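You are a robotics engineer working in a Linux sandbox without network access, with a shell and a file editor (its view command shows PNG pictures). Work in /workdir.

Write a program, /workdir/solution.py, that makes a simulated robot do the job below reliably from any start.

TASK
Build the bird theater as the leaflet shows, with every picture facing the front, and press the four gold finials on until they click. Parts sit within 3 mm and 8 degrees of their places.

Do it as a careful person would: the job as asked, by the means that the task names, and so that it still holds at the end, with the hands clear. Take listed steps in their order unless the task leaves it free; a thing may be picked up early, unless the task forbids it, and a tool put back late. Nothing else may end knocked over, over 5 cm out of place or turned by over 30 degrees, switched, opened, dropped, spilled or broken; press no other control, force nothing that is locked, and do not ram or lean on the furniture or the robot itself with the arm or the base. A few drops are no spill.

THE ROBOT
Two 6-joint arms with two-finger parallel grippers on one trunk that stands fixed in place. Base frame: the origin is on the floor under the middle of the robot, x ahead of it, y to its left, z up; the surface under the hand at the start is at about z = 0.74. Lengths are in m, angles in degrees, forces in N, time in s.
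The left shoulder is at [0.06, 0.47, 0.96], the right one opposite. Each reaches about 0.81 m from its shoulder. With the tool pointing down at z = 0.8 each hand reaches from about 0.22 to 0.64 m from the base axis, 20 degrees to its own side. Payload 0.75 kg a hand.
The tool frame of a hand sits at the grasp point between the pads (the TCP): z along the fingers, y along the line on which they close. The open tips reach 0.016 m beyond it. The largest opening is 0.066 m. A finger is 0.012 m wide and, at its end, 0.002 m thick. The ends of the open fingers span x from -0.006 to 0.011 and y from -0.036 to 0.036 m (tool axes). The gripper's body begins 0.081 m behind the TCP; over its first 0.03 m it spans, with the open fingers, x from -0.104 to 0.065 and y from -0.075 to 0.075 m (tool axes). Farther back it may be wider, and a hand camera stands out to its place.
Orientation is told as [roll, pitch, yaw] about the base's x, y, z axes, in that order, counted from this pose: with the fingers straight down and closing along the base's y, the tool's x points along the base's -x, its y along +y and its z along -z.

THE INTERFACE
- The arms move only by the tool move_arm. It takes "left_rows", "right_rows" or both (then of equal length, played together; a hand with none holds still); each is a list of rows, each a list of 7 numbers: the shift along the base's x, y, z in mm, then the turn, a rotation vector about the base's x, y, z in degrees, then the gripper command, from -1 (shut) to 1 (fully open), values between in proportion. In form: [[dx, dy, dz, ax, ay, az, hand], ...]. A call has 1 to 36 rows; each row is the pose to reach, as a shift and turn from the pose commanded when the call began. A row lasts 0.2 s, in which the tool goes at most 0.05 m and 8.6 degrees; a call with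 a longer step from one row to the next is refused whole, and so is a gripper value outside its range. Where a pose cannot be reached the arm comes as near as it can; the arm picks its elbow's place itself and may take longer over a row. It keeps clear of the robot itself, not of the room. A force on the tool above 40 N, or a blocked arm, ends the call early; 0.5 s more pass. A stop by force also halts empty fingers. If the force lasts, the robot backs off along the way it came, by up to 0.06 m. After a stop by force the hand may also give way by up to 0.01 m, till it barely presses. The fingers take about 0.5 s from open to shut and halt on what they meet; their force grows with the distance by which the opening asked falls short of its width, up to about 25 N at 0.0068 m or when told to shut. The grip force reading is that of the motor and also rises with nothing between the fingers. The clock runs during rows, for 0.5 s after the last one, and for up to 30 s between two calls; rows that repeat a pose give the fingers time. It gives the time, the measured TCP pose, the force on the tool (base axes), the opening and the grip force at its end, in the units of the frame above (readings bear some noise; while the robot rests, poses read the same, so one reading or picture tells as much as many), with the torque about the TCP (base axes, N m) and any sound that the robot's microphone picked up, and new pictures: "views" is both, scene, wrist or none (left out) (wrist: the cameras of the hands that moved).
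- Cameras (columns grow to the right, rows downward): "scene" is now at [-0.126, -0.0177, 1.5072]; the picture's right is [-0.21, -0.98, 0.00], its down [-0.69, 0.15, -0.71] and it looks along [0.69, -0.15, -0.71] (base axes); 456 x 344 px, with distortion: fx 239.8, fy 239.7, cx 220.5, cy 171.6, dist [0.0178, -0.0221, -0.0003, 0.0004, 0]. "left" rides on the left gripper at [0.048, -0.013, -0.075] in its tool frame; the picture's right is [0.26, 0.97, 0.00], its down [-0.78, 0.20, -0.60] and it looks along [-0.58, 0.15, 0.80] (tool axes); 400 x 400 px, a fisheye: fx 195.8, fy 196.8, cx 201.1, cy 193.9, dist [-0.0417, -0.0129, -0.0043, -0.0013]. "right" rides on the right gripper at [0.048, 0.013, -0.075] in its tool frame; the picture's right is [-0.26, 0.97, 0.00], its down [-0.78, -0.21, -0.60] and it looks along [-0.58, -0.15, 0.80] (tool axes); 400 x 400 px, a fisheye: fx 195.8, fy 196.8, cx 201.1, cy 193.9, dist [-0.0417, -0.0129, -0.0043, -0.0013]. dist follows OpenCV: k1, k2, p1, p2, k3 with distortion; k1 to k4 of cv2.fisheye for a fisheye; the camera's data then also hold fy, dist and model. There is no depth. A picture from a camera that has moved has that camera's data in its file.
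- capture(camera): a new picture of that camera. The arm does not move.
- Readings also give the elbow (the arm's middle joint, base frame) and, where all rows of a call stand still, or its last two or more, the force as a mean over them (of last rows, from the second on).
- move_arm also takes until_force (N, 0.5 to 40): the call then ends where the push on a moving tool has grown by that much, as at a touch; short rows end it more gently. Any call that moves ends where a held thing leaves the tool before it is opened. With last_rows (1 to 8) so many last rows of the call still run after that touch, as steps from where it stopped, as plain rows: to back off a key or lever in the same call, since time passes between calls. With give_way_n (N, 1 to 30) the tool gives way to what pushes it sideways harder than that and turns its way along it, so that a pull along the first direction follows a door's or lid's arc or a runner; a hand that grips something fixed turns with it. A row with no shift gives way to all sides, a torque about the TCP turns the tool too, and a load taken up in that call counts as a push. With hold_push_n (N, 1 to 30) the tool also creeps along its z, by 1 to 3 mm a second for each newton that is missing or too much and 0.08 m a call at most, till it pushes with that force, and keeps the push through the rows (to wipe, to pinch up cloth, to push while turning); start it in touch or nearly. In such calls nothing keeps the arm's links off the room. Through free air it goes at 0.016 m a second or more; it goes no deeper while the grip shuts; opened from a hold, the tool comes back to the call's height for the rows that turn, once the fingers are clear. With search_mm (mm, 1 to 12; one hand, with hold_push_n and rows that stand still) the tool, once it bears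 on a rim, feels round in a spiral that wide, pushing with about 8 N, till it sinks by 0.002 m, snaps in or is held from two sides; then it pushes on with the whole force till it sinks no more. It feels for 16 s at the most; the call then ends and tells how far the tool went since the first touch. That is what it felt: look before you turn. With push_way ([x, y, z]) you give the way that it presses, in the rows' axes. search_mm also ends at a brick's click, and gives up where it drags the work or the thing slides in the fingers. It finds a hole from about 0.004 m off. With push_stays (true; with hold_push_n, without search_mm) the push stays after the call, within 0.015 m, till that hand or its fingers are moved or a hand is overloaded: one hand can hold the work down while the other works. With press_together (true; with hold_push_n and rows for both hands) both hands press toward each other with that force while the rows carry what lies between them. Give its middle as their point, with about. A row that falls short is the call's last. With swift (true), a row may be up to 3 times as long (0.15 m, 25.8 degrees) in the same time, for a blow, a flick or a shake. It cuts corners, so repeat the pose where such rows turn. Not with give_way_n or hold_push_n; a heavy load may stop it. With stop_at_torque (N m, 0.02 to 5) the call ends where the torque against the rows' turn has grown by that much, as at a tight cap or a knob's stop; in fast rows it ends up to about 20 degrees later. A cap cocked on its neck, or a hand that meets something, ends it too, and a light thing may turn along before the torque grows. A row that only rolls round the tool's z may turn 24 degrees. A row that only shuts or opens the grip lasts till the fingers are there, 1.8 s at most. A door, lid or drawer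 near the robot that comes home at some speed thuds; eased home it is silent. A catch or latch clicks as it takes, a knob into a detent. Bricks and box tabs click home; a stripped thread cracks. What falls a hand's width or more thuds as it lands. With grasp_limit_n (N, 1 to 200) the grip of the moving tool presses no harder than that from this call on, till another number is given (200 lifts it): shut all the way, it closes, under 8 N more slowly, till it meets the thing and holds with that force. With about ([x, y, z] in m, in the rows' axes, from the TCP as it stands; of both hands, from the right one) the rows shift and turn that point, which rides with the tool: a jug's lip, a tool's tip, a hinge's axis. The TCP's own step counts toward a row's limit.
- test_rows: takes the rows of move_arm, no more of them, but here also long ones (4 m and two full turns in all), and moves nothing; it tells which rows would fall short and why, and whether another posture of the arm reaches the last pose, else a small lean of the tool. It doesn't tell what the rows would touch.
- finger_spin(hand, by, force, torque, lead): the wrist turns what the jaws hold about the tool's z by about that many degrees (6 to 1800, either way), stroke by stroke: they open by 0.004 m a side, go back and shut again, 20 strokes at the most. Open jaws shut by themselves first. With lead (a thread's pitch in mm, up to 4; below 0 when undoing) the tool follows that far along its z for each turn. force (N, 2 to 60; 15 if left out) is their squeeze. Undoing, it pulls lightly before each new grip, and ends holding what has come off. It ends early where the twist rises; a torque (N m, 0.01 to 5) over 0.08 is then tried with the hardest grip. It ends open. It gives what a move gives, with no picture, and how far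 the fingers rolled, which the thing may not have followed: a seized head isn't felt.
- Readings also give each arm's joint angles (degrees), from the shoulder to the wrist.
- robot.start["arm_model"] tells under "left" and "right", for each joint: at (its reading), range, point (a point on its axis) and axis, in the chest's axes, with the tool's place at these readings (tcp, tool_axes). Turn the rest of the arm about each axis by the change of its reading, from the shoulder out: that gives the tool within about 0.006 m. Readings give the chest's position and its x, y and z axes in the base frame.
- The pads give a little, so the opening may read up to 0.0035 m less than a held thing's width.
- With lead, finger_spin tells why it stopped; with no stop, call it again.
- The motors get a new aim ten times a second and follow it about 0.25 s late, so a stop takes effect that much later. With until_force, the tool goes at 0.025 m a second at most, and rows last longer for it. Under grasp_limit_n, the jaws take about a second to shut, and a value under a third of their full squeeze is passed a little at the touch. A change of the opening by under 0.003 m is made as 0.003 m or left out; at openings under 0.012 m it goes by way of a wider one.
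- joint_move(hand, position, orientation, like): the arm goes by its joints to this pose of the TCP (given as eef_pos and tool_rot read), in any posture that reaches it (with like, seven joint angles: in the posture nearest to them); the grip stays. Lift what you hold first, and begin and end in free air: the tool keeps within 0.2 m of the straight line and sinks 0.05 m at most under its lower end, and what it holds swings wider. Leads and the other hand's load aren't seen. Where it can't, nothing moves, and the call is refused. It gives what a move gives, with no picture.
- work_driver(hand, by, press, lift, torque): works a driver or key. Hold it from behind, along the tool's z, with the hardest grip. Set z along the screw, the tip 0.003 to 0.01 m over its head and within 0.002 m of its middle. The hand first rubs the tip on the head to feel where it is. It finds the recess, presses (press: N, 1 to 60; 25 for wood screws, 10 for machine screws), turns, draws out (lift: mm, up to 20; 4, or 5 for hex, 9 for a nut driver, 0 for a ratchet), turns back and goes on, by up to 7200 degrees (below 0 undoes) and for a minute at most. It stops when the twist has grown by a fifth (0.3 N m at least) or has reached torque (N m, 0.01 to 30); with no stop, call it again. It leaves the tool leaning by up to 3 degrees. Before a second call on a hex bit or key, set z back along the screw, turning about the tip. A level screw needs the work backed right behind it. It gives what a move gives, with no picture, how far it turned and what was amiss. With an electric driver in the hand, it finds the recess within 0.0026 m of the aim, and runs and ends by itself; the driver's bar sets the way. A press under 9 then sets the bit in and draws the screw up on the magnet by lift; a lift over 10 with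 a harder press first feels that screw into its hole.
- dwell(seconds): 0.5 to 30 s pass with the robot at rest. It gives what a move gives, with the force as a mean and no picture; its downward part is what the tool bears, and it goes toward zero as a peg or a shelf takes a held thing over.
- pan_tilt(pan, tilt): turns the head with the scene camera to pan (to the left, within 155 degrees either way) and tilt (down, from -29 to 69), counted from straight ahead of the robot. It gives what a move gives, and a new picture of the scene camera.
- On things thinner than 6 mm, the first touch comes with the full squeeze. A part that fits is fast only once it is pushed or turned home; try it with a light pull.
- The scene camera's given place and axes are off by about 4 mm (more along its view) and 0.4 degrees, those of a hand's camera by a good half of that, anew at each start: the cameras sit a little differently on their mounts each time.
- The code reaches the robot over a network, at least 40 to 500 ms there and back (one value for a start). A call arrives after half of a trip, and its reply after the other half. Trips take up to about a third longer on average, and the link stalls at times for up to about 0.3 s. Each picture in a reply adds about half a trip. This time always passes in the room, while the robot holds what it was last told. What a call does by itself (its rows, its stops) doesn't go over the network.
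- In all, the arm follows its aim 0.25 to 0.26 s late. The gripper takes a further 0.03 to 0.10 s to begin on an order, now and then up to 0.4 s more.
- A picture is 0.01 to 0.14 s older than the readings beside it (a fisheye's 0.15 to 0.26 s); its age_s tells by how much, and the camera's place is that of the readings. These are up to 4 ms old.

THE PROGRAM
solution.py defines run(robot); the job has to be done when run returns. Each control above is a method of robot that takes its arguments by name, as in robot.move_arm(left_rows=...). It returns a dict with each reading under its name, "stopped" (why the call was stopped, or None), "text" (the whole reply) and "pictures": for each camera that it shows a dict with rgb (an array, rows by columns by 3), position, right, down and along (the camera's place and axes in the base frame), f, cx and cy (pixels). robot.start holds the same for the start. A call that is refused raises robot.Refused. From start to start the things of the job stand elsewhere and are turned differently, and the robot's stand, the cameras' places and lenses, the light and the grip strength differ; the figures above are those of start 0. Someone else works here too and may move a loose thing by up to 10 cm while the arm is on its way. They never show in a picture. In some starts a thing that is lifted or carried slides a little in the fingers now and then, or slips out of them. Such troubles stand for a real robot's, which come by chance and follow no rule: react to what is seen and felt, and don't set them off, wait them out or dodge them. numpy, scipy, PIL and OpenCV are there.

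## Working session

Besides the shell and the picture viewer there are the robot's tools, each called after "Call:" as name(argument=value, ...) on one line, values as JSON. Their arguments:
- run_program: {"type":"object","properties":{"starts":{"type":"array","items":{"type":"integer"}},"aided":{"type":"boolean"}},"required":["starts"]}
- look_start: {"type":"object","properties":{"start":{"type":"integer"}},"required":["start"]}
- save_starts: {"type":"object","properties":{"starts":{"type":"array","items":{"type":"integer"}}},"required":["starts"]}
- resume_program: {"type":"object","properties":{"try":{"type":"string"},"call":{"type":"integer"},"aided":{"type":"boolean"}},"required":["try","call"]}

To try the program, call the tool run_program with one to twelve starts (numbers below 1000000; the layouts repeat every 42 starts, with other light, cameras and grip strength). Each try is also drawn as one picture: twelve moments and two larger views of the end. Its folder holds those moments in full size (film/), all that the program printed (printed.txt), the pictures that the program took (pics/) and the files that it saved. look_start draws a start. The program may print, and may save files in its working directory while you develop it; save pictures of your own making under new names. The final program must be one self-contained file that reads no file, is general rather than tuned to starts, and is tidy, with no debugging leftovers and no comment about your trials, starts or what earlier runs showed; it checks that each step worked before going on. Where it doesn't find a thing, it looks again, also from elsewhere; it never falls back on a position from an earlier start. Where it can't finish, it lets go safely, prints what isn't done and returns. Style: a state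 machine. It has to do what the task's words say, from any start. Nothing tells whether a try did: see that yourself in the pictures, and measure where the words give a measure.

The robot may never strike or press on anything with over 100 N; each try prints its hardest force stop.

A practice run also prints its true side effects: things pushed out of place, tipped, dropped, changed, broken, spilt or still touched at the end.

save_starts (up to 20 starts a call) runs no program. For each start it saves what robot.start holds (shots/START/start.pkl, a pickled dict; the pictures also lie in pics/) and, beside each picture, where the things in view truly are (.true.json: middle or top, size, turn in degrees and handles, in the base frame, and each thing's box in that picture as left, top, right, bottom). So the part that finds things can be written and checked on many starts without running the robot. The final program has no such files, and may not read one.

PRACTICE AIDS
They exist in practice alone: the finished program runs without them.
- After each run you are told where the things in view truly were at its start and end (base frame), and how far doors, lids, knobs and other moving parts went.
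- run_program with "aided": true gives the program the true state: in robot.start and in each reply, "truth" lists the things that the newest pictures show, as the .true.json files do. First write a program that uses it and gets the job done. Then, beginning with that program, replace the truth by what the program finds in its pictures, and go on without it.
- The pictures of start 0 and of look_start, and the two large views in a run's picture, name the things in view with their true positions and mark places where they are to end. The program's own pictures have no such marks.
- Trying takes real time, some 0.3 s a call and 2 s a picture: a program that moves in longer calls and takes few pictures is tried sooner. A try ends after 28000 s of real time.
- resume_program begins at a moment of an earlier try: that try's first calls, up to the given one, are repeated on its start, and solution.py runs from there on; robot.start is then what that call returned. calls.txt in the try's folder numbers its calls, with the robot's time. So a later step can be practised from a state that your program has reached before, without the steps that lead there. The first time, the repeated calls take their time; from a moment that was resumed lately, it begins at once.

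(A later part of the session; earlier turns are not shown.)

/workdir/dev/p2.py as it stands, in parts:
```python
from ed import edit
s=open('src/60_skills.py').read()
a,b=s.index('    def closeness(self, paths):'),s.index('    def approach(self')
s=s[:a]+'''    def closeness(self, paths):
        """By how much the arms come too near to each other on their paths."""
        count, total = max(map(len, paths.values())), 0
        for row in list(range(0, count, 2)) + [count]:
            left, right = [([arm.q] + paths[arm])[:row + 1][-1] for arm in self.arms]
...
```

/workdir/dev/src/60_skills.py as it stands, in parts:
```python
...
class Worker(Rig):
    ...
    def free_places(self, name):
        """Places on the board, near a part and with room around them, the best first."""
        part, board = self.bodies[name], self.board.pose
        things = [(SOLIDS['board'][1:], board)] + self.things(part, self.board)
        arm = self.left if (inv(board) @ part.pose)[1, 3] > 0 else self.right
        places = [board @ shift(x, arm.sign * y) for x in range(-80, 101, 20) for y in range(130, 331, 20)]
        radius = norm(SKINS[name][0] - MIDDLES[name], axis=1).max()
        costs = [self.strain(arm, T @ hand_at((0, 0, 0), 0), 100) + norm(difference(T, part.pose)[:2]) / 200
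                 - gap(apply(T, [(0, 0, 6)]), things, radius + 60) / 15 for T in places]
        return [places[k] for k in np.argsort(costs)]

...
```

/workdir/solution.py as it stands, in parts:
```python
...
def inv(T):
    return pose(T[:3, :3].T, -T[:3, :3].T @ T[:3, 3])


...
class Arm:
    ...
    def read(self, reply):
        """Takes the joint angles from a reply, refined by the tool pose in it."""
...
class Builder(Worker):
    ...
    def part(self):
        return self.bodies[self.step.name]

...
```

View /workdir/runs/028_start6/film.png

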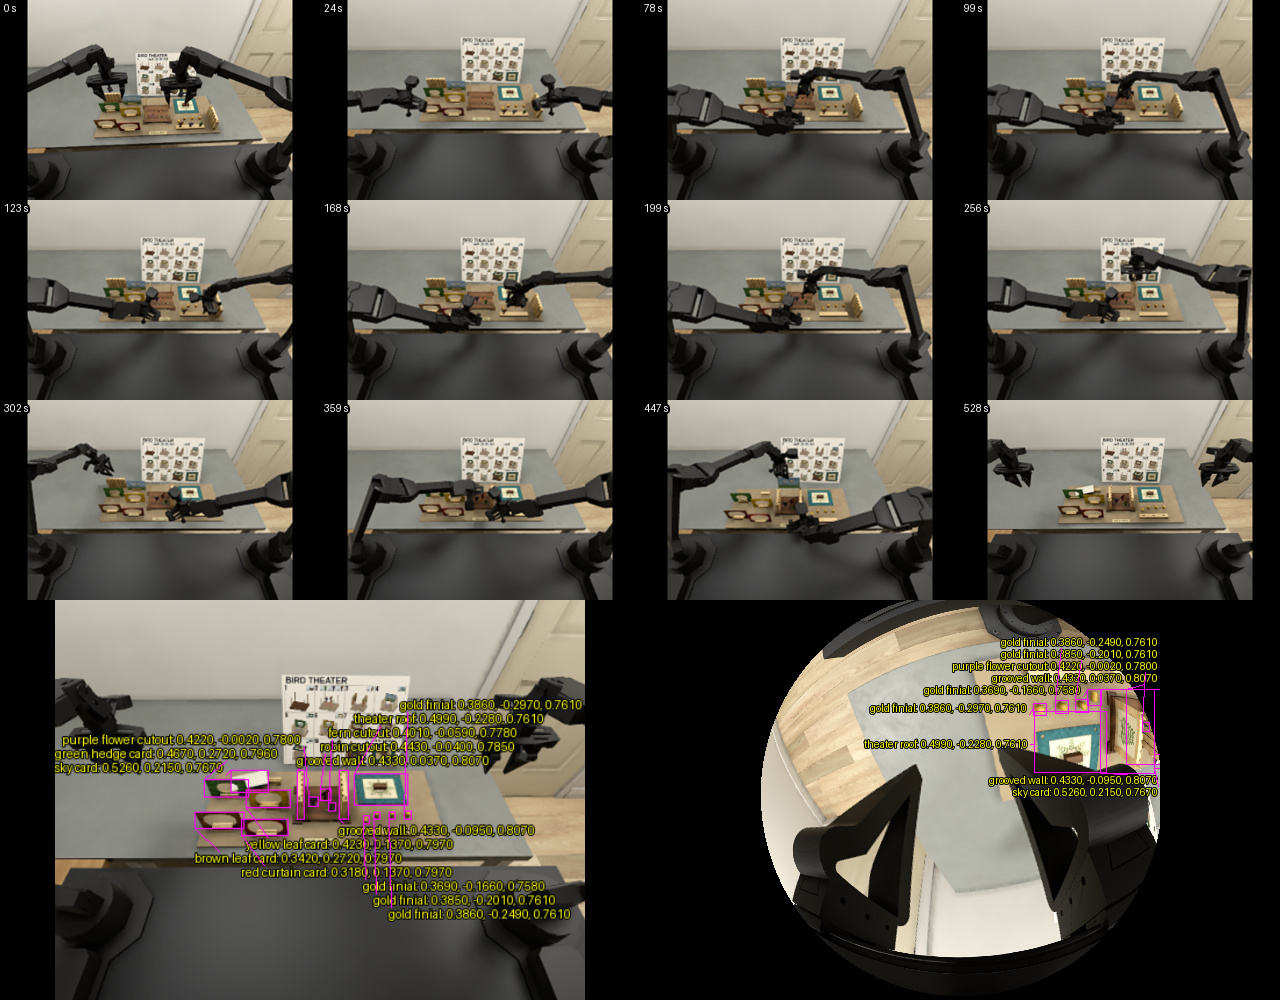

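```bash
cd /workdir/dev && export OMP_NUM_THREADS=1 && python3 - <<'EOF'
p='src/60_skills.py'; s=open(p).read()
old="""        arm = self.left if (inv(board) @ part.pose)[1, 3] > 0 else self.right
        places ="""
new="""        nearer = self.left if (inv(board) @ part.pose)[1, 3] > 0 else self.right
        arm = part.carrier if isinstance(part.carrier, Arm) else nearer
        places ="""
assert s.count(old)==1
open(p,'w').write(s.replace(old,new))
EOF
rm -rf src_ctx8; cp -r src src_ctx8
cat src/*.py > ../solution.py && python3 -m py_compile ../solution.py && wc ../solution.py && awk 'length>120' ../solution.py | wc -l && grep -nE "open\(|pickle|truth|import " ../solution.py; md5sum ../solution.py
```

```text
  2007  12565 103084 ../solution.py
0
7:import itertools
8:from collections import namedtuple
10:import cv2
11:import numpy as np
12:from scipy.spatial import ConvexHull
13:from scipy.spatial.transform import Rotation
d9f56dce7ed9d5bba9d2ad6429ae4e3f  ../solution.py
```

Call:
run_program(starts=[210,211,212,213,214,215,216,217,218,219,220,221])

```text
start 210: the program ran to its end; ended at 1282 s after 546 calls; force stops 0; side effects: none; picture: runs/029_start210/film.png
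truly, at the start (base frame, m): grooved wall middle [0.616, 0.22, 0.793], turned -180.0 degrees; grooved wall middle [0.425, -0.414, 0.793], turned 90.0 degrees; sky card middle [0.59, 0.085, 0.796], turned -90.0 degrees; green hedge card middle [0.53, 0.22, 0.796], turned -90.0 degrees; yellow leaf card middle [0.485, 0.085, 0.796], turned -90.0 degrees; brown leaf card middle [0.405, 0.22, 0.796], turned -90.0 degrees; red curtain card middle [0.379, 0.085, 0.797], turned -90.0 degrees; robin cutout middle [0.385, -0.214, 0.785], turned -90.0 degrees; purple flower cutout middle [0.385, -0.275, 0.78], turned -90.0 degrees; fern cutout middle [0.385, -0.335, 0.778], turned -90.0 degrees; theater roof middle [0.56, -0.28, 0.761], turned -90.0 degrees; gold finial middle [0.447, -0.205, 0.761], turned -90.0 degrees; gold finial middle [0.467, -0.253, 0.758], turned -131.0 degrees; gold finial middle [0.447, -0.301, 0.761], turned -90.0 degrees; gold finial middle [0.447, -0.349, 0.761], turned -90.0 degrees; theater floor middle [0.495, -0.08, 0.807], turned -90.0 degrees
truly, at the end (base frame, m): grooved wall middle [0.484, -0.016, 0.807], turned -90.0 degrees; grooved wall middle [0.482, -0.148, 0.807], turned 89.0 degrees; brown leaf card middle [0.463, -0.082, 0.806], turned -91.0 degrees; red curtain card middle [0.442, -0.082, 0.806], turned -91.0 degrees; theater roof middle [0.483, -0.082, 0.861], turned -91.0 degrees; gold finial middle [0.538, -0.015, 0.865], turned -139.0 degrees; gold finial middle [0.427, -0.148, 0.865], turned -116.0 degrees; gold finial middle [0.428, -0.014, 0.865], turned -71.0 degrees; gold finial middle [0.537, -0.149, 0.865], turned -70.0 degrees
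The theater is built.

start 211: the program ran to its end; ended at 1475 s after 544 calls; force stops 0; side effects: none; picture: runs/029_start211/film.png
truly, at the start (base frame, m): grooved wall middle [0.666, 0.27, 0.793], turned -180.0 degrees; grooved wall middle [0.475, -0.364, 0.793], turned 90.0 degrees; sky card middle [0.64, 0.135, 0.796], turned -90.0 degrees; green hedge card middle [0.58, 0.27, 0.796], turned -90.0 degrees; yellow leaf card middle [0.535, 0.135, 0.796], turned -90.0 degrees; brown leaf card middle [0.455, 0.27, 0.796], turned -90.0 degrees; red curtain card middle [0.429, 0.135, 0.797], turned -90.0 degrees; robin cutout middle [0.435, -0.164, 0.785], turned -90.0 degrees; purple flower cutout middle [0.435, -0.225, 0.78], turned -90.0 degrees; fern cutout middle [0.435, -0.285, 0.778], turned -90.0 degrees; theater roof middle [0.632, -0.348, 0.761], turned 2.0 degrees; gold finial middle [0.504, -0.137, 0.758], turned 69.0 degrees; gold finial middle [0.506, -0.194, 0.758], turned 78.0 degrees; gold finial middle [0.497, -0.251, 0.761], turned -90.0 degrees; theater floor middle [0.545, -0.03, 0.807], turned -90.0 degrees; theater project board middle [0.545, -0.03, 0.755], turned -90.0 degrees
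truly, at the end (base frame, m): grooved wall middle [0.537, 0.035, 0.807], turned -90.0 degrees; grooved wall middle [0.535, -0.097, 0.807], turned 89.0 degrees; yellow leaf card middle [0.535, -0.031, 0.806], turned -91.0 degrees; brown leaf card middle [0.515, -0.031, 0.806], turned -91.0 degrees; red curtain card middle [0.494, -0.031, 0.806], turned -91.0 degrees; theater roof middle [0.535, -0.031, 0.861], turned 90.0 degrees; gold finial middle [0.48, -0.097, 0.865], turned -110.0 degrees; gold finial middle [0.59, -0.098, 0.865], turned -85.0 degrees; gold finial middle [0.481, 0.037, 0.865], turned 127.0 degrees
Trouble: the finial 4 is not where it was
The theater is built.

start 212: the program ran to its end; ended at 1419 s after 549 calls; force stops 0; side effects: none; picture: runs/029_start212/film.png
truly, at the start (base frame, m): grooved wall middle [0.566, 0.27, 0.793], turned -180.0 degrees; grooved wall middle [0.375, -0.364, 0.793], turned 90.0 degrees; sky card middle [0.54, 0.135, 0.796], turned -90.0 degrees; green hedge card middle [0.48, 0.27, 0.796], turned -90.0 degrees; yellow leaf card middle [0.435, 0.135, 0.796], turned -90.0 degrees; brown leaf card middle [0.355, 0.27, 0.796], turned -90.0 degrees; red curtain card middle [0.329, 0.135, 0.797], turned -90.0 degrees; robin cutout middle [0.335, -0.164, 0.785], turned -90.0 degrees; purple flower cutout middle [0.335, -0.225, 0.78], turned -90.0 degrees; fern cutout middle [0.335, -0.285, 0.778], turned -90.0 degrees; theater roof middle [0.51, -0.23, 0.761], turned -90.0 degrees; gold finial middle [0.397, -0.155, 0.761], turned -90.0 degrees; gold finial middle [0.397, -0.203, 0.761], turned -90.0 degrees; gold finial middle [0.397, -0.251, 0.761], turned -90.0 degrees;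 gold finial middle [0.38, -0.303, 0.758], turned -36.0 degrees; theater floor middle [0.445, -0.03, 0.807], turned -90.0 degrees
truly, at the end (base frame, m): grooved wall middle [0.432, 0.035, 0.807], turned -90.0 degrees; grooved wall middle [0.433, -0.098, 0.807], turned 90.0 degrees; brown leaf card middle [0.412, -0.032, 0.806], turned -90.0 degrees; red curtain card middle [0.39, -0.032, 0.806], turned -90.0 degrees; fern cutout middle [0.4, -0.061, 0.778], turned -90.0 degrees; theater roof middle [0.432, -0.031, 0.861], turned -90.0 degrees; gold finial middle [0.486, 0.036, 0.865], turned -142.0 degrees; gold finial middle [0.376, 0.036, 0.865], turned -72.0 degrees; gold finial middle [0.487, -0.098, 0.865], turned -65.0 degrees; gold finial middle [0.377, -0.098, 0.865], turned -98.0 degrees
The theater is built.

start 213: the program ran to its end; ended at 1362 s after 507 calls; force stops 0; side effects: none; picture: runs/029_start213/film.png
truly, at the start (base frame, m): grooved wall middle [0.616, 0.22, 0.793], turned -180.0 degrees; grooved wall middle [0.425, -0.414, 0.793], turned 90.0 degrees; sky card middle [0.59, 0.085, 0.796], turned -90.0 degrees; green hedge card middle [0.53, 0.22, 0.796], turned -90.0 degrees; yellow leaf card middle [0.485, 0.085, 0.796], turned -90.0 degrees; brown leaf card middle [0.405, 0.22, 0.796], turned -90.0 degrees; red curtain card middle [0.379, 0.085, 0.797], turned -90.0 degrees; robin cutout middle [0.385, -0.214, 0.785], turned -90.0 degrees; purple flower cutout middle [0.385, -0.275, 0.78], turned -90.0 degrees; fern cutout middle [0.385, -0.335, 0.778], turned -90.0 degrees; theater roof middle [0.559, -0.297, 0.761], turned -170.0 degrees; gold finial middle [0.447, -0.205, 0.761], turned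 -90.0 degrees; gold finial middle [0.447, -0.253, 0.761], turned -90.0 degrees; gold finial middle [0.447, -0.301, 0.761], turned -90.0 degrees; folded yellow t-shirt middle [0.136, 0.784, 0.77], turned 1.0 degrees; folded yellow t-shirt middle [0.142, 0.79, 0.75], turned -1.0 degrees
truly, at the end (base frame, m): grooved wall middle [0.484, -0.015, 0.807], turned -90.0 degrees; grooved wall middle [0.483, -0.147, 0.807], turned 89.0 degrees; yellow leaf card middle [0.483, -0.081, 0.806], turned -91.0 degrees; brown leaf card middle [0.463, -0.081, 0.806], turned -90.0 degrees; red curtain card middle [0.442, -0.081, 0.806], turned -91.0 degrees; fern cutout middle [0.451, -0.11, 0.778], turned -90.0 degrees; theater roof middle [0.483, -0.08, 0.861], turned -91.0 degrees; gold finial middle [0.429, -0.013, 0.865], turned -66.0 degrees; gold finial middle [0.537, -0.148, 0.865], turned -86.0 degrees; gold finial middle [0.427, -0.147, 0.865], turned -68.0 degrees
The theater is built.

start 214: the program ran to its end; ended at 1540 s after 558 calls; force stops 0; side effects: none; picture: runs/029_start214/film.png
truly, at the start (base frame, m): grooved wall middle [0.616, 0.32, 0.793], turned -180.0 degrees; grooved wall middle [0.425, -0.314, 0.793], turned 90.0 degrees; sky card middle [0.59, 0.185, 0.796], turned -90.0 degrees; green hedge card middle [0.53, 0.32, 0.796], turned -90.0 degrees; yellow leaf card middle [0.485, 0.185, 0.796], turned -90.0 degrees; brown leaf card middle [0.405, 0.32, 0.796], turned -90.0 degrees; red curtain card middle [0.379, 0.185, 0.797], turned -90.0 degrees; robin cutout middle [0.385, -0.114, 0.785], turned -90.0 degrees; purple flower cutout middle [0.385, -0.175, 0.78], turned -90.0 degrees; fern cutout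 middle [0.385, -0.235, 0.778], turned -90.0 degrees; theater roof middle [0.56, -0.18, 0.761], turned -90.0 degrees; gold finial middle [0.447, -0.105, 0.761], turned -90.0 degrees; gold finial middle [0.447, -0.153, 0.761], turned -90.0 degrees; gold finial middle [0.429, -0.217, 0.758], turned -166.0 degrees; gold finial middle [0.447, -0.249, 0.761], turned -90.0 degrees; theater floor middle [0.495, 0.02, 0.807], turned -90.0 degrees
truly, at the end (base frame, m): grooved wall middle [0.482, 0.085, 0.807], turned -90.0 degrees; grooved wall middle [0.481, -0.048, 0.807], turned 90.0 degrees; brown leaf card middle [0.461, 0.017, 0.806], turned -90.0 degrees; red curtain card middle [0.44, 0.018, 0.806], turned -90.0 degrees; theater roof middle [0.481, 0.018, 0.861], turned -90.0 degrees; gold finial middle [0.426, 0.085, 0.865], turned -73.0 degrees; gold finial middle [0.426, -0.049, 0.865], turned 166.0 degrees; gold finial middle [0.536, -0.049, 0.865], turned -97.0 degrees
Trouble: the robin does not go in
The theater is built.

start 215: the program ran to its end; ended at 1216 s after 516 calls; force stops 0; side effects: none; picture: runs/029_start215/film.png
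truly, at the start (base frame, m): grooved wall middle [0.566, 0.37, 0.793], turned -180.0 degrees; grooved wall middle [0.375, -0.264, 0.793], turned 90.0 degrees; sky card middle [0.54, 0.235, 0.796], turned -90.0 degrees; green hedge card middle [0.48, 0.37, 0.796], turned -90.0 degrees; yellow leaf card middle [0.435, 0.235, 0.796], turned -90.0 degrees; brown leaf card middle [0.355, 0.37, 0.796], turned -90.0 degrees; red curtain card middle [0.329, 0.235, 0.797], turned -90.0 degrees; robin cutout middle [0.335, -0.064, 0.785], turned -90.0 degrees; purple flower cutout middle [0.335, -0.125, 0.78], turned -90.0 degrees; fern cutout middle [0.335, -0.185, 0.778], turned -90.0 degrees; theater roof middle [0.51, -0.13, 0.761], turned -90.0 degrees; gold finial middle [0.397, -0.055, 0.761], turned -90.0 degrees; gold finial middle [0.392, -0.089, 0.758], turned 82.0 degrees; gold finial middle [0.38, -0.142, 0.758], turned -14.0 degrees; gold finial middle [0.397, -0.199, 0.761], turned -90.0 degrees; theater floor middle [0.445, 0.07, 0.807], turned -90.0 degrees
truly, at the end (base frame, m): grooved wall middle [0.434, 0.135, 0.807], turned -91.0 degrees; grooved wall middle [0.432, 0.002, 0.807], turned 89.0 degrees; brown leaf card middle [0.411, 0.067, 0.806], turned -91.0 degrees; red curtain card middle [0.391, 0.068, 0.806], turned -91.0 degrees; fern cutout middle [0.402, 0.039, 0.778], turned -91.0 degrees; theater roof middle [0.433, 0.069, 0.861], turned -91.0 degrees; gold finial middle [0.488, 0.135, 0.865], turned -143.0 degrees; gold finial middle [0.377, 0.002, 0.865], turned -99.0 degrees; gold finial middle [0.487, 0.001, 0.865], turned -78.0 degrees; gold finial middle [0.378, 0.136, 0.865], turned -22.0 degrees; theater floor middle [0.432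, 0.068, 0.807], turned -91.0 degrees
The theater is built.

start 216: the program ran to its end; ended at 1441 s after 522 calls; force stops 0; side effects: none; picture: runs/029_start216/film.png
truly, at the start (base frame, m): grooved wall middle [0.566, 0.27, 0.793], turned -180.0 degrees; grooved wall middle [0.375, -0.364, 0.793], turned 90.0 degrees; sky card middle [0.54, 0.135, 0.796], turned -90.0 degrees; green hedge card middle [0.48, 0.27, 0.796], turned -90.0 degrees; yellow leaf card middle [0.435, 0.135, 0.796], turned -90.0 degrees; brown leaf card middle [0.355, 0.27, 0.796], turned -90.0 degrees; red curtain card middle [0.329, 0.135, 0.797], turned -90.0 degrees; robin cutout middle [0.335, -0.164, 0.785], turned -90.0 degrees; purple flower cutout middle [0.335, -0.225, 0.78], turned -90.0 degrees; fern cutout middle [0.335, -0.285, 0.778], turned -90.0 degrees; theater roof middle [0.51, -0.23, 0.761], turned -90.0 degrees; gold finial middle [0.382, -0.165, 0.758], turned 165.0 degrees; gold finial middle [0.397, -0.203, 0.761], turned -90.0 degrees; gold finial middle [0.397, -0.251, 0.761], turned -90.0 degrees; gold finial middle [0.397, -0.299, 0.761], turned -90.0 degrees; theater floor middle [0.445, -0.03, 0.807], turned -90.0 degrees
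truly, at the end (base frame, m): grooved wall middle [0.433, 0.035, 0.807], turned -90.0 degrees; grooved wall middle [0.433, -0.098, 0.807], turned 90.0 degrees; brown leaf card middle [0.412, -0.031, 0.806], turned -90.0 degrees; red curtain card middle [0.392, -0.032, 0.806], turned -90.0 degrees; fern cutout middle [0.401, -0.061, 0.778], turned -90.0 degrees; theater roof middle [0.432, -0.032, 0.861], turned -90.0 degrees; gold finial middle [0.378, -0.098, 0.865], turned -71.0 degrees; gold finial middle [0.488, 0.035, 0.865], turned -146.0 degrees; gold finial middle [0.378, 0.036, 0.865], turned -57.0 degrees; gold finial middle [0.488, -0.099, 0.865], turned -82.0 degrees
The theater is built.

start 217: the program ran to its end; ended at 1320 s after 541 calls; force stops 0; side effects: none; picture: runs/029_start217/film.png
truly, at the start (base frame, m): grooved wall middle [0.616, 0.32, 0.793], turned -180.0 degrees; grooved wall middle [0.425, -0.314, 0.793], turned 90.0 degrees; sky card middle [0.59, 0.185, 0.796], turned -90.0 degrees; green hedge card middle [0.53, 0.32, 0.796], turned -90.0 degrees; yellow leaf card middle [0.485, 0.185, 0.796], turned -90.0 degrees; brown leaf card middle [0.405, 0.32, 0.796], turned -90.0 degrees; red curtain card middle [0.379, 0.185, 0.797], turned -90.0 degrees; robin cutout middle [0.385, -0.114, 0.785], turned -90.0 degrees; purple flower cutout middle [0.385, -0.175, 0.78], turned -90.0 degrees; fern cutout middle [0.385, -0.235, 0.778], turned -90.0 degrees; theater roof middle [0.56, -0.18, 0.761], turned -90.0 degrees; gold finial middle [0.433, -0.09, 0.758], turned -91.0 degrees; gold finial middle [0.447, -0.153, 0.761], turned -90.0 degrees; gold finial middle [0.447, -0.201, 0.761], turned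 -90.0 degrees; gold finial middle [0.447, -0.249, 0.761], turned -90.0 degrees; theater floor middle [0.495, 0.02, 0.807], turned -90.0 degrees
truly, at the end (base frame, m): grooved wall middle [0.484, 0.085, 0.807], turned -90.0 degrees; grooved wall middle [0.484, -0.048, 0.807], turned 90.0 degrees; yellow leaf card middle [0.484, 0.019, 0.806], turned -90.0 degrees; brown leaf card middle [0.463, 0.018, 0.806], turned -90.0 degrees; red curtain card middle [0.442, 0.018, 0.806], turned -90.0 degrees; theater roof middle [0.484, 0.019, 0.861], turned -90.0 degrees; gold finial middle [0.428, -0.048, 0.865], turned -57.0 degrees; gold finial middle [0.429, 0.086, 0.865], turned -85.0 degrees; gold finial middle [0.538, -0.049, 0.865], turned -97.0 degrees
The theater is built.

start 218: the program ran to its end; ended at 1203 s after 519 calls; force stops 0; side effects: none; picture: runs/029_start218/film.png
truly, at the start (base frame, m): grooved wall middle [0.616, 0.32, 0.793], turned -180.0 degrees; grooved wall middle [0.425, -0.314, 0.793], turned 90.0 degrees; sky card middle [0.59, 0.185, 0.796], turned -90.0 degrees; green hedge card middle [0.53, 0.32, 0.796], turned -90.0 degrees; yellow leaf card middle [0.485, 0.185, 0.796], turned -90.0 degrees; brown leaf card middle [0.405, 0.32, 0.796], turned -90.0 degrees; red curtain card middle [0.379, 0.185, 0.797], turned -90.0 degrees; robin cutout middle [0.385, -0.114, 0.785], turned -90.0 degrees; purple flower cutout middle [0.385, -0.175, 0.78], turned -90.0 degrees; fern cutout middle [0.385, -0.235, 0.778], turned -90.0 degrees; theater roof middle [0.56, -0.18, 0.761], turned -90.0 degrees; gold finial middle [0.447, -0.105, 0.761], turned -90.0 degrees; gold finial middle [0.461, -0.152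, 0.758], turned 135.0 degrees; gold finial middle [0.447, -0.201, 0.761], turned -90.0 degrees; gold finial middle [0.447, -0.249, 0.761], turned -90.0 degrees; theater floor middle [0.495, 0.02, 0.807], turned -90.0 degrees
truly, at the end (base frame, m): grooved wall middle [0.484, 0.084, 0.807], turned -90.0 degrees; grooved wall middle [0.483, -0.048, 0.807], turned 90.0 degrees; brown leaf card middle [0.463, 0.018, 0.806], turned -90.0 degrees; red curtain card middle [0.442, 0.019, 0.806], turned -90.0 degrees; theater roof middle [0.483, 0.018, 0.861], turned -90.0 degrees; gold finial middle [0.427, -0.048, 0.865], turned -97.0 degrees; gold finial middle [0.428, 0.086, 0.865], turned -69.0 degrees; gold finial middle [0.537, -0.049, 0.865], turned -62.0 degrees
The theater is built.

start 219: the program ran to its end; ended at 705 s after 293 calls; force stops 0; side effects: none; picture: runs/029_start219/film.png
truly, at the start (base frame, m): grooved wall middle [0.616, 0.17, 0.793], turned -180.0 degrees; grooved wall middle [0.425, -0.464, 0.793], turned 90.0 degrees; sky card middle [0.59, 0.035, 0.796], turned -90.0 degrees; green hedge card middle [0.53, 0.17, 0.796], turned -90.0 degrees; yellow leaf card middle [0.485, 0.035, 0.796], turned -90.0 degrees; brown leaf card middle [0.405, 0.17, 0.796], turned -90.0 degrees; red curtain card middle [0.379, 0.035, 0.797], turned -90.0 degrees; robin cutout middle [0.385, -0.264, 0.785], turned -90.0 degrees; purple flower cutout middle [0.385, -0.325, 0.78], turned -90.0 degrees; fern cutout middle [0.385, -0.385, 0.778], turned -90.0 degrees; theater roof middle [0.56, -0.33, 0.761], turned -90.0 degrees; gold finial middle [0.447, -0.255, 0.761], turned -90.0 degrees; gold finial middle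 [0.447, -0.303, 0.761], turned -90.0 degrees; gold finial middle [0.447, -0.351, 0.761], turned -90.0 degrees; gold finial middle [0.447, -0.399, 0.761], turned -90.0 degrees; theater floor middle [0.495, -0.13, 0.807], turned -90.0 degrees
truly, at the end (base frame, m): grooved wall middle [0.652, 0.178, 0.755], turned 0.0 degrees; grooved wall middle [0.484, -0.192, 0.807], turned 90.0 degrees; sky card middle [0.577, 0.041, 0.796], turned -90.0 degrees; green hedge card middle [0.516, 0.175, 0.796], turned -90.0 degrees; yellow leaf card middle [0.472, 0.04, 0.796], turned -90.0 degrees; brown leaf card middle [0.391, 0.174, 0.796], turned -90.0 degrees; red curtain card middle [0.366, 0.039, 0.797], turned -90.0 degrees; robin cutout middle [0.494, -0.137, 0.785], turned -90.0 degrees; purple flower cutout middle [0.473, -0.1, 0.78], turned -90.0 degrees; fern cutout middle [0.453, -0.156, 0.778], turned -90.0 degrees; theater roof middle [0.55, -0.325, 0.761], turned -90.0 degrees; gold finial middle [0.436, -0.25, 0.761], turned -89.0 degrees; gold finial middle [0.437, -0.298, 0.761], turned -89.0 degrees; gold finial middle [0.437, -0.346, 0.761], turned -89.0 degrees; gold finial middle [0.437, -0.394, 0.761], turned -90.0 degrees; theater floor middle [0.483, -0.126, 0.807], turned -90.0 degrees
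Trouble: stopped in row 7 (left hand): the held thing left the tool; the commanded pose is now the measured one
Trouble: the wall 1 is not where it was
Trouble: not found: wall 1
Trouble: not found: wall 1
Trouble: the wall 1 is not where it was
Trouble: the wall 1 is not where it was
Trouble: not found: wall 1
Trouble: the wall 1 is not where it was
Trouble: not found: wall 1
Not done: wall 1, sky card, green card, yellow card, brown card, red card, roof, finial 1, finial 2, finial 3, finial 4

start 220: the program ran to its end; ended at 1376 s after 512 calls; force stops 0; side effects: none; picture: runs/029_start220/film.png
truly, at the start (base frame, m): grooved wall middle [0.616, 0.22, 0.793], turned -180.0 degrees; grooved wall middle [0.425, -0.414, 0.793], turned 90.0 degrees; sky card middle [0.59, 0.085, 0.796], turned -90.0 degrees; green hedge card middle [0.53, 0.22, 0.796], turned -90.0 degrees; yellow leaf card middle [0.485, 0.085, 0.796], turned -90.0 degrees; brown leaf card middle [0.405, 0.22, 0.796], turned -90.0 degrees; red curtain card middle [0.379, 0.085, 0.797], turned -90.0 degrees; robin cutout middle [0.385, -0.214, 0.785], turned -90.0 degrees; purple flower cutout middle [0.385, -0.275, 0.78], turned -90.0 degrees; fern cutout middle [0.385, -0.335, 0.778], turned -90.0 degrees; theater roof middle [0.56, -0.28, 0.761], turned -90.0 degrees; gold finial middle [0.447, -0.205, 0.761], turned -90.0 degrees; gold finial middle [0.447, -0.253, 0.761], turned -90.0 degrees; gold finial middle [0.462, -0.303, 0.758], turned -64.0 degrees; gold finial middle [0.455, -0.351, 0.758], turned 43.0 degrees; theater floor middle [0.495, -0.08, 0.807], turned -90.0 degrees
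truly, at the end (base frame, m): grooved wall middle [0.482, -0.014, 0.807], turned -90.0 degrees; grooved wall middle [0.481, -0.147, 0.807], turned 90.0 degrees; brown leaf card middle [0.461, -0.08, 0.806], turned -90.0 degrees; red curtain card middle [0.439, -0.081, 0.806], turned -90.0 degrees; theater roof middle [0.482, -0.08, 0.861], turned -90.0 degrees; gold finial middle [0.427, -0.013, 0.865], turned -75.0 degrees; gold finial middle [0.427, -0.147, 0.865], turned -109.0 degrees; gold finial middle [0.537, -0.147, 0.865], turned -56.0 degrees
The theater is built.

start 221: the program ran to its end; ended at 1152 s after 495 calls; force stops 0; side effects: none; picture: runs/029_start221/film.png
truly, at the start (base frame, m): grooved wall middle [0.566, 0.22, 0.793], turned -180.0 degrees; grooved wall middle [0.375, -0.414, 0.793], turned 90.0 degrees; sky card middle [0.54, 0.085, 0.796], turned -90.0 degrees; green hedge card middle [0.48, 0.22, 0.796], turned -90.0 degrees; yellow leaf card middle [0.435, 0.085, 0.796], turned -90.0 degrees; brown leaf card middle [0.355, 0.22, 0.796], turned -90.0 degrees; red curtain card middle [0.329, 0.085, 0.797], turned -90.0 degrees; robin cutout middle [0.335, -0.214, 0.785], turned -90.0 degrees; purple flower cutout middle [0.335, -0.275, 0.78], turned -90.0 degrees; fern cutout middle [0.335, -0.335, 0.778], turned -90.0 degrees; theater roof middle [0.51, -0.28, 0.761], turned -90.0 degrees; gold finial middle [0.397, -0.205, 0.761], turned -90.0 degrees; gold finial middle [0.389, -0.265, 0.758], turned 150.0 degrees; gold finial middle [0.397, -0.301, 0.761], turned -90.0 degrees; gold finial middle [0.407, -0.339, 0.758], turned -178.0 degrees; theater floor middle [0.445, -0.08, 0.807],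 turned -90.0 degrees
truly, at the end (base frame, m): grooved wall middle [0.434, -0.014, 0.807], turned -91.0 degrees; grooved wall middle [0.433, -0.147, 0.807], turned 89.0 degrees; brown leaf card middle [0.413, -0.081, 0.806], turned -91.0 degrees; red curtain card middle [0.391, -0.08, 0.806], turned -91.0 degrees; theater roof middle [0.435, -0.08, 0.861], turned -91.0 degrees; gold finial middle [0.49, -0.014, 0.865], turned -147.0 degrees; gold finial middle [0.488, -0.148, 0.865], turned -40.0 degrees; gold finial middle [0.38, -0.013, 0.865], turned -104.0 degrees; gold finial middle [0.378, -0.147, 0.865], turned 157.0 degrees; theater floor middle [0.434, -0.08, 0.807], turned -91.0 degrees
The theater is built.
```

```bash
cd /workdir/runs; ls 029_start219 029_start219/film; ls 029_start219/pics | wc -l; ls 029_start211/pics | tail -8; head -5 029_start219/calls.txt | cut -c1-200; md5sum ../solution.py
```

```text
029_start219:
calls.txt
film
film.png
pics
printed.txt
solution.py

029_start219/film:
00_0s.png
01_61s.png
02_92s.png
03_122s.png
04_162s.png
05_207s.png
06_282s.png
07_356s.png
08_431s.png
09_505s.png
10_594s.png
11_705s.png
268
589_left.json
589_left.png
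590_right.json
590_right.png
597_left.json
597_left.png
598_right.json
598_right.png
1 4.5 s move_arm
2 5.8 s pan_tilt
3 10.0 s move_arm
4 10.1 s capture
5 10.5 s capture
d9f56dce7ed9d5bba9d2ad6429ae4e3f  ../solution.py
```

View /workdir/runs/029_start219/film.png

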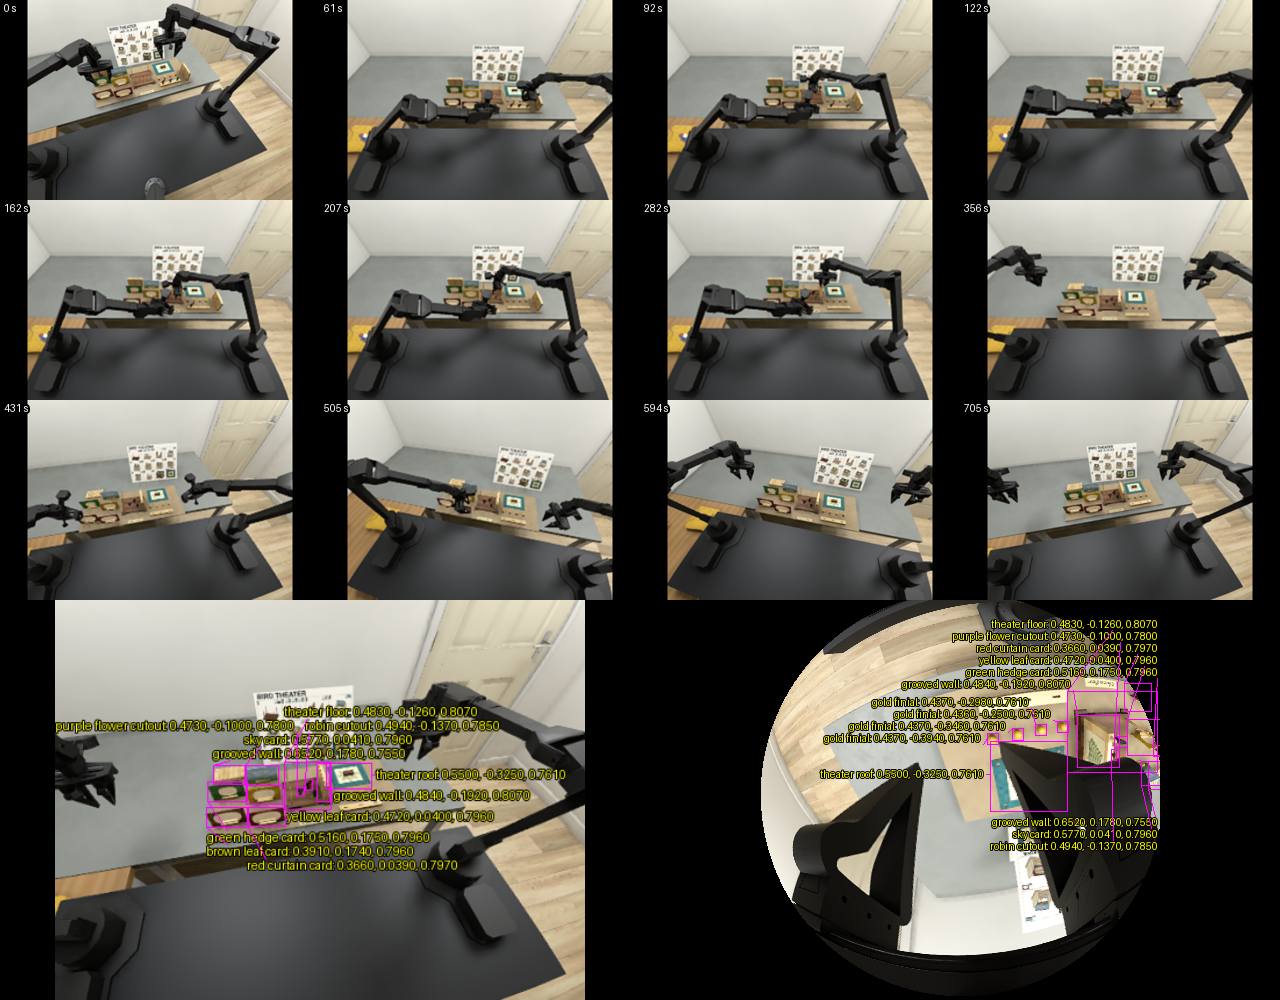

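```bash
cd /workdir/dev && cat > ends.py <<'EOF'
import sys,glob,os,json,cv2,numpy as np
tiles=[]
for d in sys.argv[1:]:
    # the last check of the last finial: the last pair of hand pictures before the board is put back
    calls=[l.split() for l in open(d+'/calls.txt')]
    end=cv2.imread(sorted(glob.glob(d+'/film/*.png'))[-1])
    h,w=end.shape[:2]
    hsv=cv2.cvtColor(end,cv2.COLOR_BGR2HSV)
    teal=(np.abs(hsv[...,0].astype(int)-90)<12)&(hsv[...,1]>70)&(hsv[...,2]>50)
    teal=cv2.morphologyEx(teal.astype(np.uint8),cv2.MORPH_CLOSE,np.ones((9,9)))
    n,lab,st,cen=cv2.connectedComponentsWithStats(teal)
    k=1+st[1:,4].argmax(); cx,cy=cen[k]
    r=int(w*0.075)
    crop=cv2.getRectSubPix(end,(2*r,2*r),(cx,cy+r*0.3))
    crop=cv2.resize(crop,(300,300),interpolation=cv2.INTER_CUBIC)
    cv2.putText(crop,d.split('start')[-1],(4,20),0,0.7,(0,0,255),2)
    tiles.append(crop)
while len(tiles)%4: tiles.append(tiles[0]*0)
cv2.imwrite('w/a.png',np.vstack([np.hstack(tiles[i:i+4]) for i in range(0,len(tiles),4)]))
print(end.shape)
EOF
python3 ends.py $(ls -d ../runs/029_start* | grep -v 219)
```

```text
(400, 640, 3)
```

View /workdir/dev/w/a.png

```text
The path /workdir/dev/w/a.png does not exist. Please provide a valid path.
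```

```bash
cd /workdir/dev; ls -d w /workdir/w 2>&1; sed -i "s#'w/a.png'#'/workdir/w/a.png'#" ends.py; mkdir -p /workdir/w; python3 ends.py $(ls -d ../runs/029_start* | grep -v 219); ls -la /workdir/w/a.png
```

```text
ls: cannot access 'w': No such file or directory
/workdir/w
(400, 640, 3)
-rw-r--r-- 1 agent agent 1035343 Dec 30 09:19 /workdir/w/a.png
```

View /workdir/w/a.png

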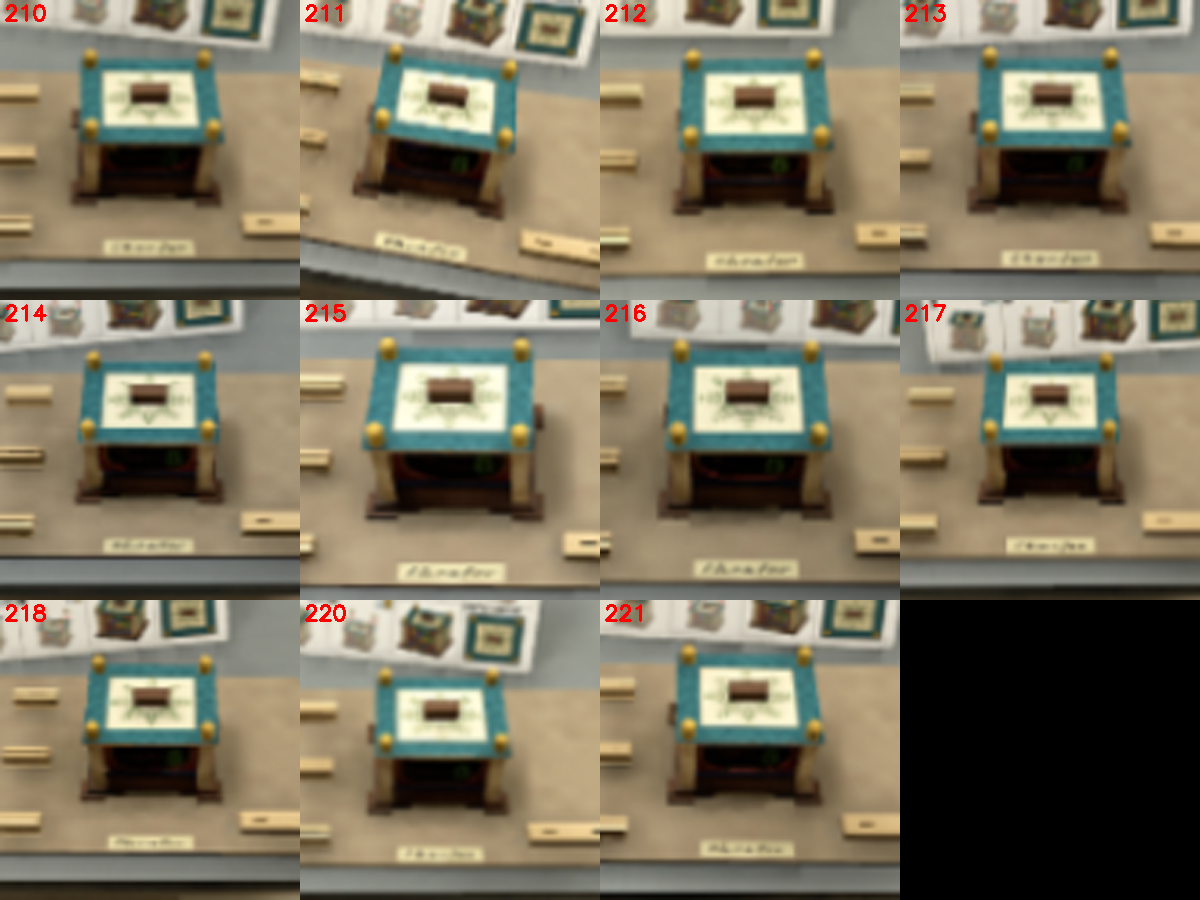

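```bash
cd /workdir/runs/029_start219; sed -n '128,160p' calls.txt | cut -c1-170; ls pics | grep png | sed -n '58,76p' | tr '\n' ' '; echo; cd ..; grep -l "left the tool" 0*/out.txt | wc -l; for f in $(grep -l "left the tool" 02[0-7]*/out.txt); do echo $f; grep -B3 -m1 "REPLY.*left the tool" $f | cut -c1-150 | grep -E "CONFIRM|REPLY|STATE"; done
```

```text
128 323.0 s move_arm
129 324.4 s move_arm
130 327.6 s move_arm
131 327.7 s capture
132 328.2 s capture
133 334.0 s move_arm
134 334.1 s capture
135 336.8 s move_arm
136 336.9 s capture
137 340.8 s move_arm
138 342.2 s move_arm
139 344.4 s move_arm
140 346.6 s move_arm
141 348.0 s move_arm
142 350.6 s move_arm
143 356.2 s move_arm
144 357.4 s pan_tilt
145 361.1 s move_arm
146 361.2 s capture
147 361.5 s capture
148 366.9 s move_arm
149 367.0 s capture
150 367.3 s capture
151 371.1 s move_arm
152 371.2 s capture
153 371.5 s capture
154 375.6 s move_arm
155 375.7 s capture
156 376.1 s capture
157 390.9 s move_arm
158 391.1 s capture
159 393.0 s move_arm
160 395.0 s move_arm
181_left.png 182_right.png 184_left.png 185_right.png 188_right.png 192_scene.png 194_left.png 195_right.png 197_left.png 198_right.png 200_left.png 201_right.png 203_left.png 204_right.png 209_scene.png 211_left.png 212_right.png 214_left.png 215_right.png 
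5
024_start115/out.txt
[307 710s]   CONFIRM roof 1.06 err -1.6 0.2 -0.2
[309 712s]   CONFIRM roof 0.98 err -1.6 0.3 -0.2
[314 722s]   REPLY stopped in row 8 (right hand): the held thing left the tool; the commanded pose is now the measured one ['stopped in row 8 (right h
025_start132/out.txt
[326 797s]   CONFIRM roof 1.02 err -0.5 0.1 -0.9
[330 806s] STATE fetch took 0.9 roof 
[331 809s]   REPLY stopped in row 8 (right hand): the held thing left the tool; the commanded pose is now the measured one ['stopped in row 8 (right h
025_start134/out.txt
[115 311s]   CONFIRM wall 2 0.85 err 0.5 0.8 -0.6
[117 314s]   CONFIRM wall 2 0.52 err 0.6 0.7 -0.6
[121 325s]   REPLY stopped in row 7 (right hand): the held thing left the tool; the commanded pose is now the measured one ['stopped in row 7 (right h
025_start139/out.txt
[118 298s] STATE engage took 4.2 wall 2 
[121 306s]   REPLY stopped in row 9 (right hand): the held thing left the tool; the commanded pose is now the measured one ['stopped in row 9 (right h
026_start152/out.txt
[331 828s]   CONFIRM roof 1.05 err 0.4 0.9 -0.8
[333 831s]   CONFIRM roof 0.98 err 0.5 0.9 -0.8
[337 841s]   REPLY stopped in row 9 (right hand): the held thing left the tool; the commanded pose is now the measured one ['stopped in row 9 (right h
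```

```bash
cd /workdir/runs/029_start219; python3 - <<'EOF'
import json,glob,cv2,numpy as np
fs=sorted(glob.glob('pics/*.json'))
print(list(json.load(open(fs[40])).keys()))
for f in fs[38:60]:
    j=json.load(open(f)); print(f[5:-5], j.get('t'), np.round(j.get('position',j.get('pos')),3), end=' | ')
EOF
echo; grep -A12 -E "^\[(120|121) " ../025_start134/out.txt | head -5 | cut -c1-200
```

```text
['position', 'right', 'down', 'along', 'f', 'cx', 'cy', 'fy', 'dist', 'model', 'age_s']
122_left None [ 0.258 -0.029  0.875] | 123_right None [ 0.448 -0.183  1.04 ] | 125_left None [ 0.258 -0.029  0.875] | 126_right None [ 0.448 -0.183  1.026] | 142_left None [ 0.258 -0.029  0.876] | 143_right None [ 0.448 -0.184  0.965] | 146_left None [0.389 0.216 0.949] | 147_right None [ 0.373 -0.368  0.942] | 149_left None [0.392 0.216 0.875] | 150_right None [ 0.373 -0.367  0.868] | 158_left None [0.324 0.388 0.948] | 159_right None [ 0.304 -0.194  0.94 ] | 161_left None [0.538 0.41  0.954] | 164_left None [0.538 0.41  0.919] | 173_scene None [-0.133  0.016  1.498] | 175_left None [0.282 0.255 1.042] | 176_right None [ 0.28  -0.213  1.038] | 178_left None [0.365 0.29  1.011] | 179_right None [ 0.368 -0.246  1.007] | 181_left None [0.333 0.288 0.959] | 182_right None [ 0.332 -0.246  0.954] | 184_left None [0.246 0.314 0.966] | 
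[121 325s]   REPLY stopped in row 7 (right hand): the held thing left the tool; the commanded pose is now the measured one ['stopped in row 7 (right hand): the held thing left the tool; the commanded 
[121 325s]   DOUBT
[121 325s]   DOUBT
[121 325s] TROUBLE 1 stopped in row 7 (right hand): the held thing left the tool; the commanded pose is now the measured one
[121 325s] STATE fetch took 0.8 wall 2 
```

```bash
cd /workdir/runs/029_start219; python3 - <<'EOF'
import cv2,numpy as np
ims=[cv2.imread('pics/%s.png'%n) for n in ('161_left','164_left','178_left','181_left')]
sc=cv2.imread('pics/173_scene.png'); f=cv2.imread('film/07_356s.png')
top=np.hstack(ims[:3]); 
c=cv2.resize(sc[90:220,110:330],None,fx=3.6,fy=3.6,interpolation=cv2.INTER_CUBIC)[:400,:790]
b=np.zeros((400,1200,3),np.uint8); b[:,:400]=ims[3]; b[:c.shape[0],400:400+c.shape[1]]=c
cv2.imwrite('/workdir/w/a.png',np.vstack([top,b]))
EOF
ls -la /workdir/w/a.png
```

```text
-rw-r--r-- 1 agent agent 1281466 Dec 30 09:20 /workdir/w/a.png
```

View /workdir/w/a.png

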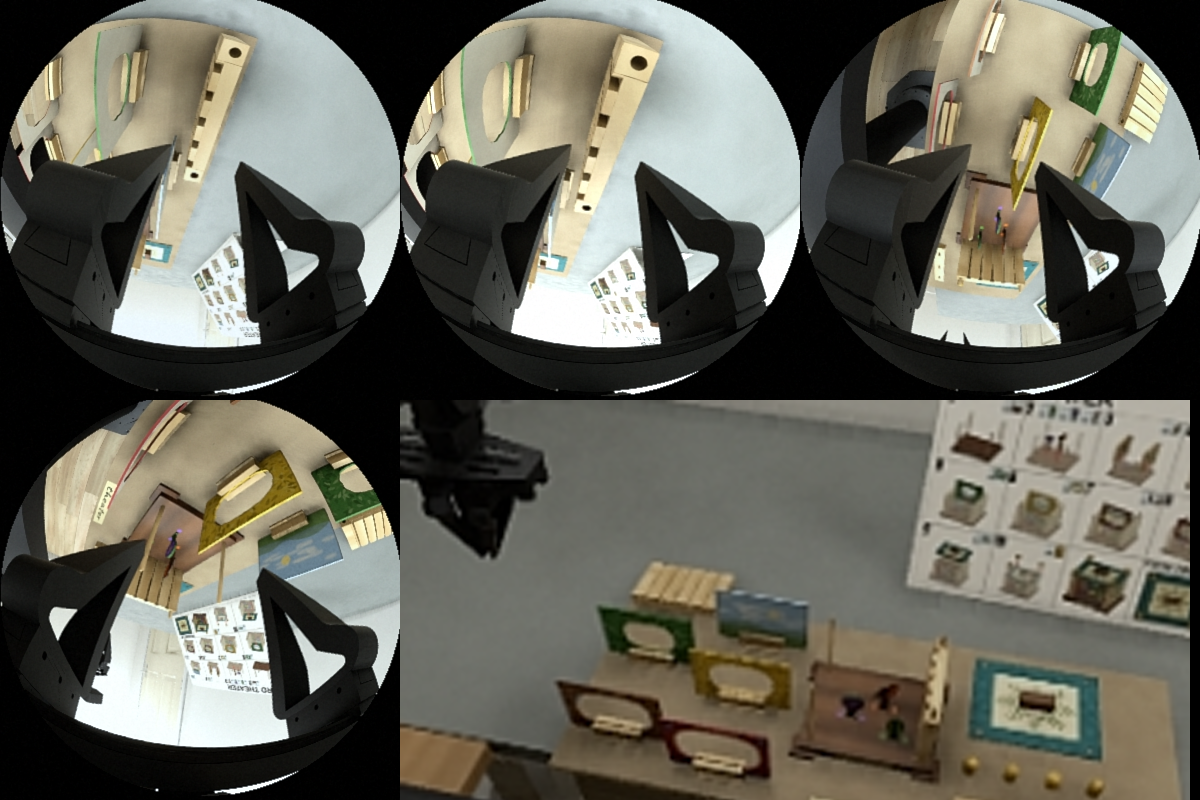

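```bash
cd /workdir && cp solution.py dev/final_v1.py && cat > solution.py <<'EOF'
def run(robot):
    s = robot.start
    print({k: s[k] for k in ('t', 'stopped', 'left_eef_pos', 'left_opening', 'left_ft_force')}, s.get('heard'))
    for k in range(2):
        r = robot.capture(camera='left')
        print([(t['centre'], t['yaw'], t['tilt']) for t in r['truth'] if 'wall' in t['name']])
        robot.dwell(seconds=1)
EOF
```

```text
(no output)
```

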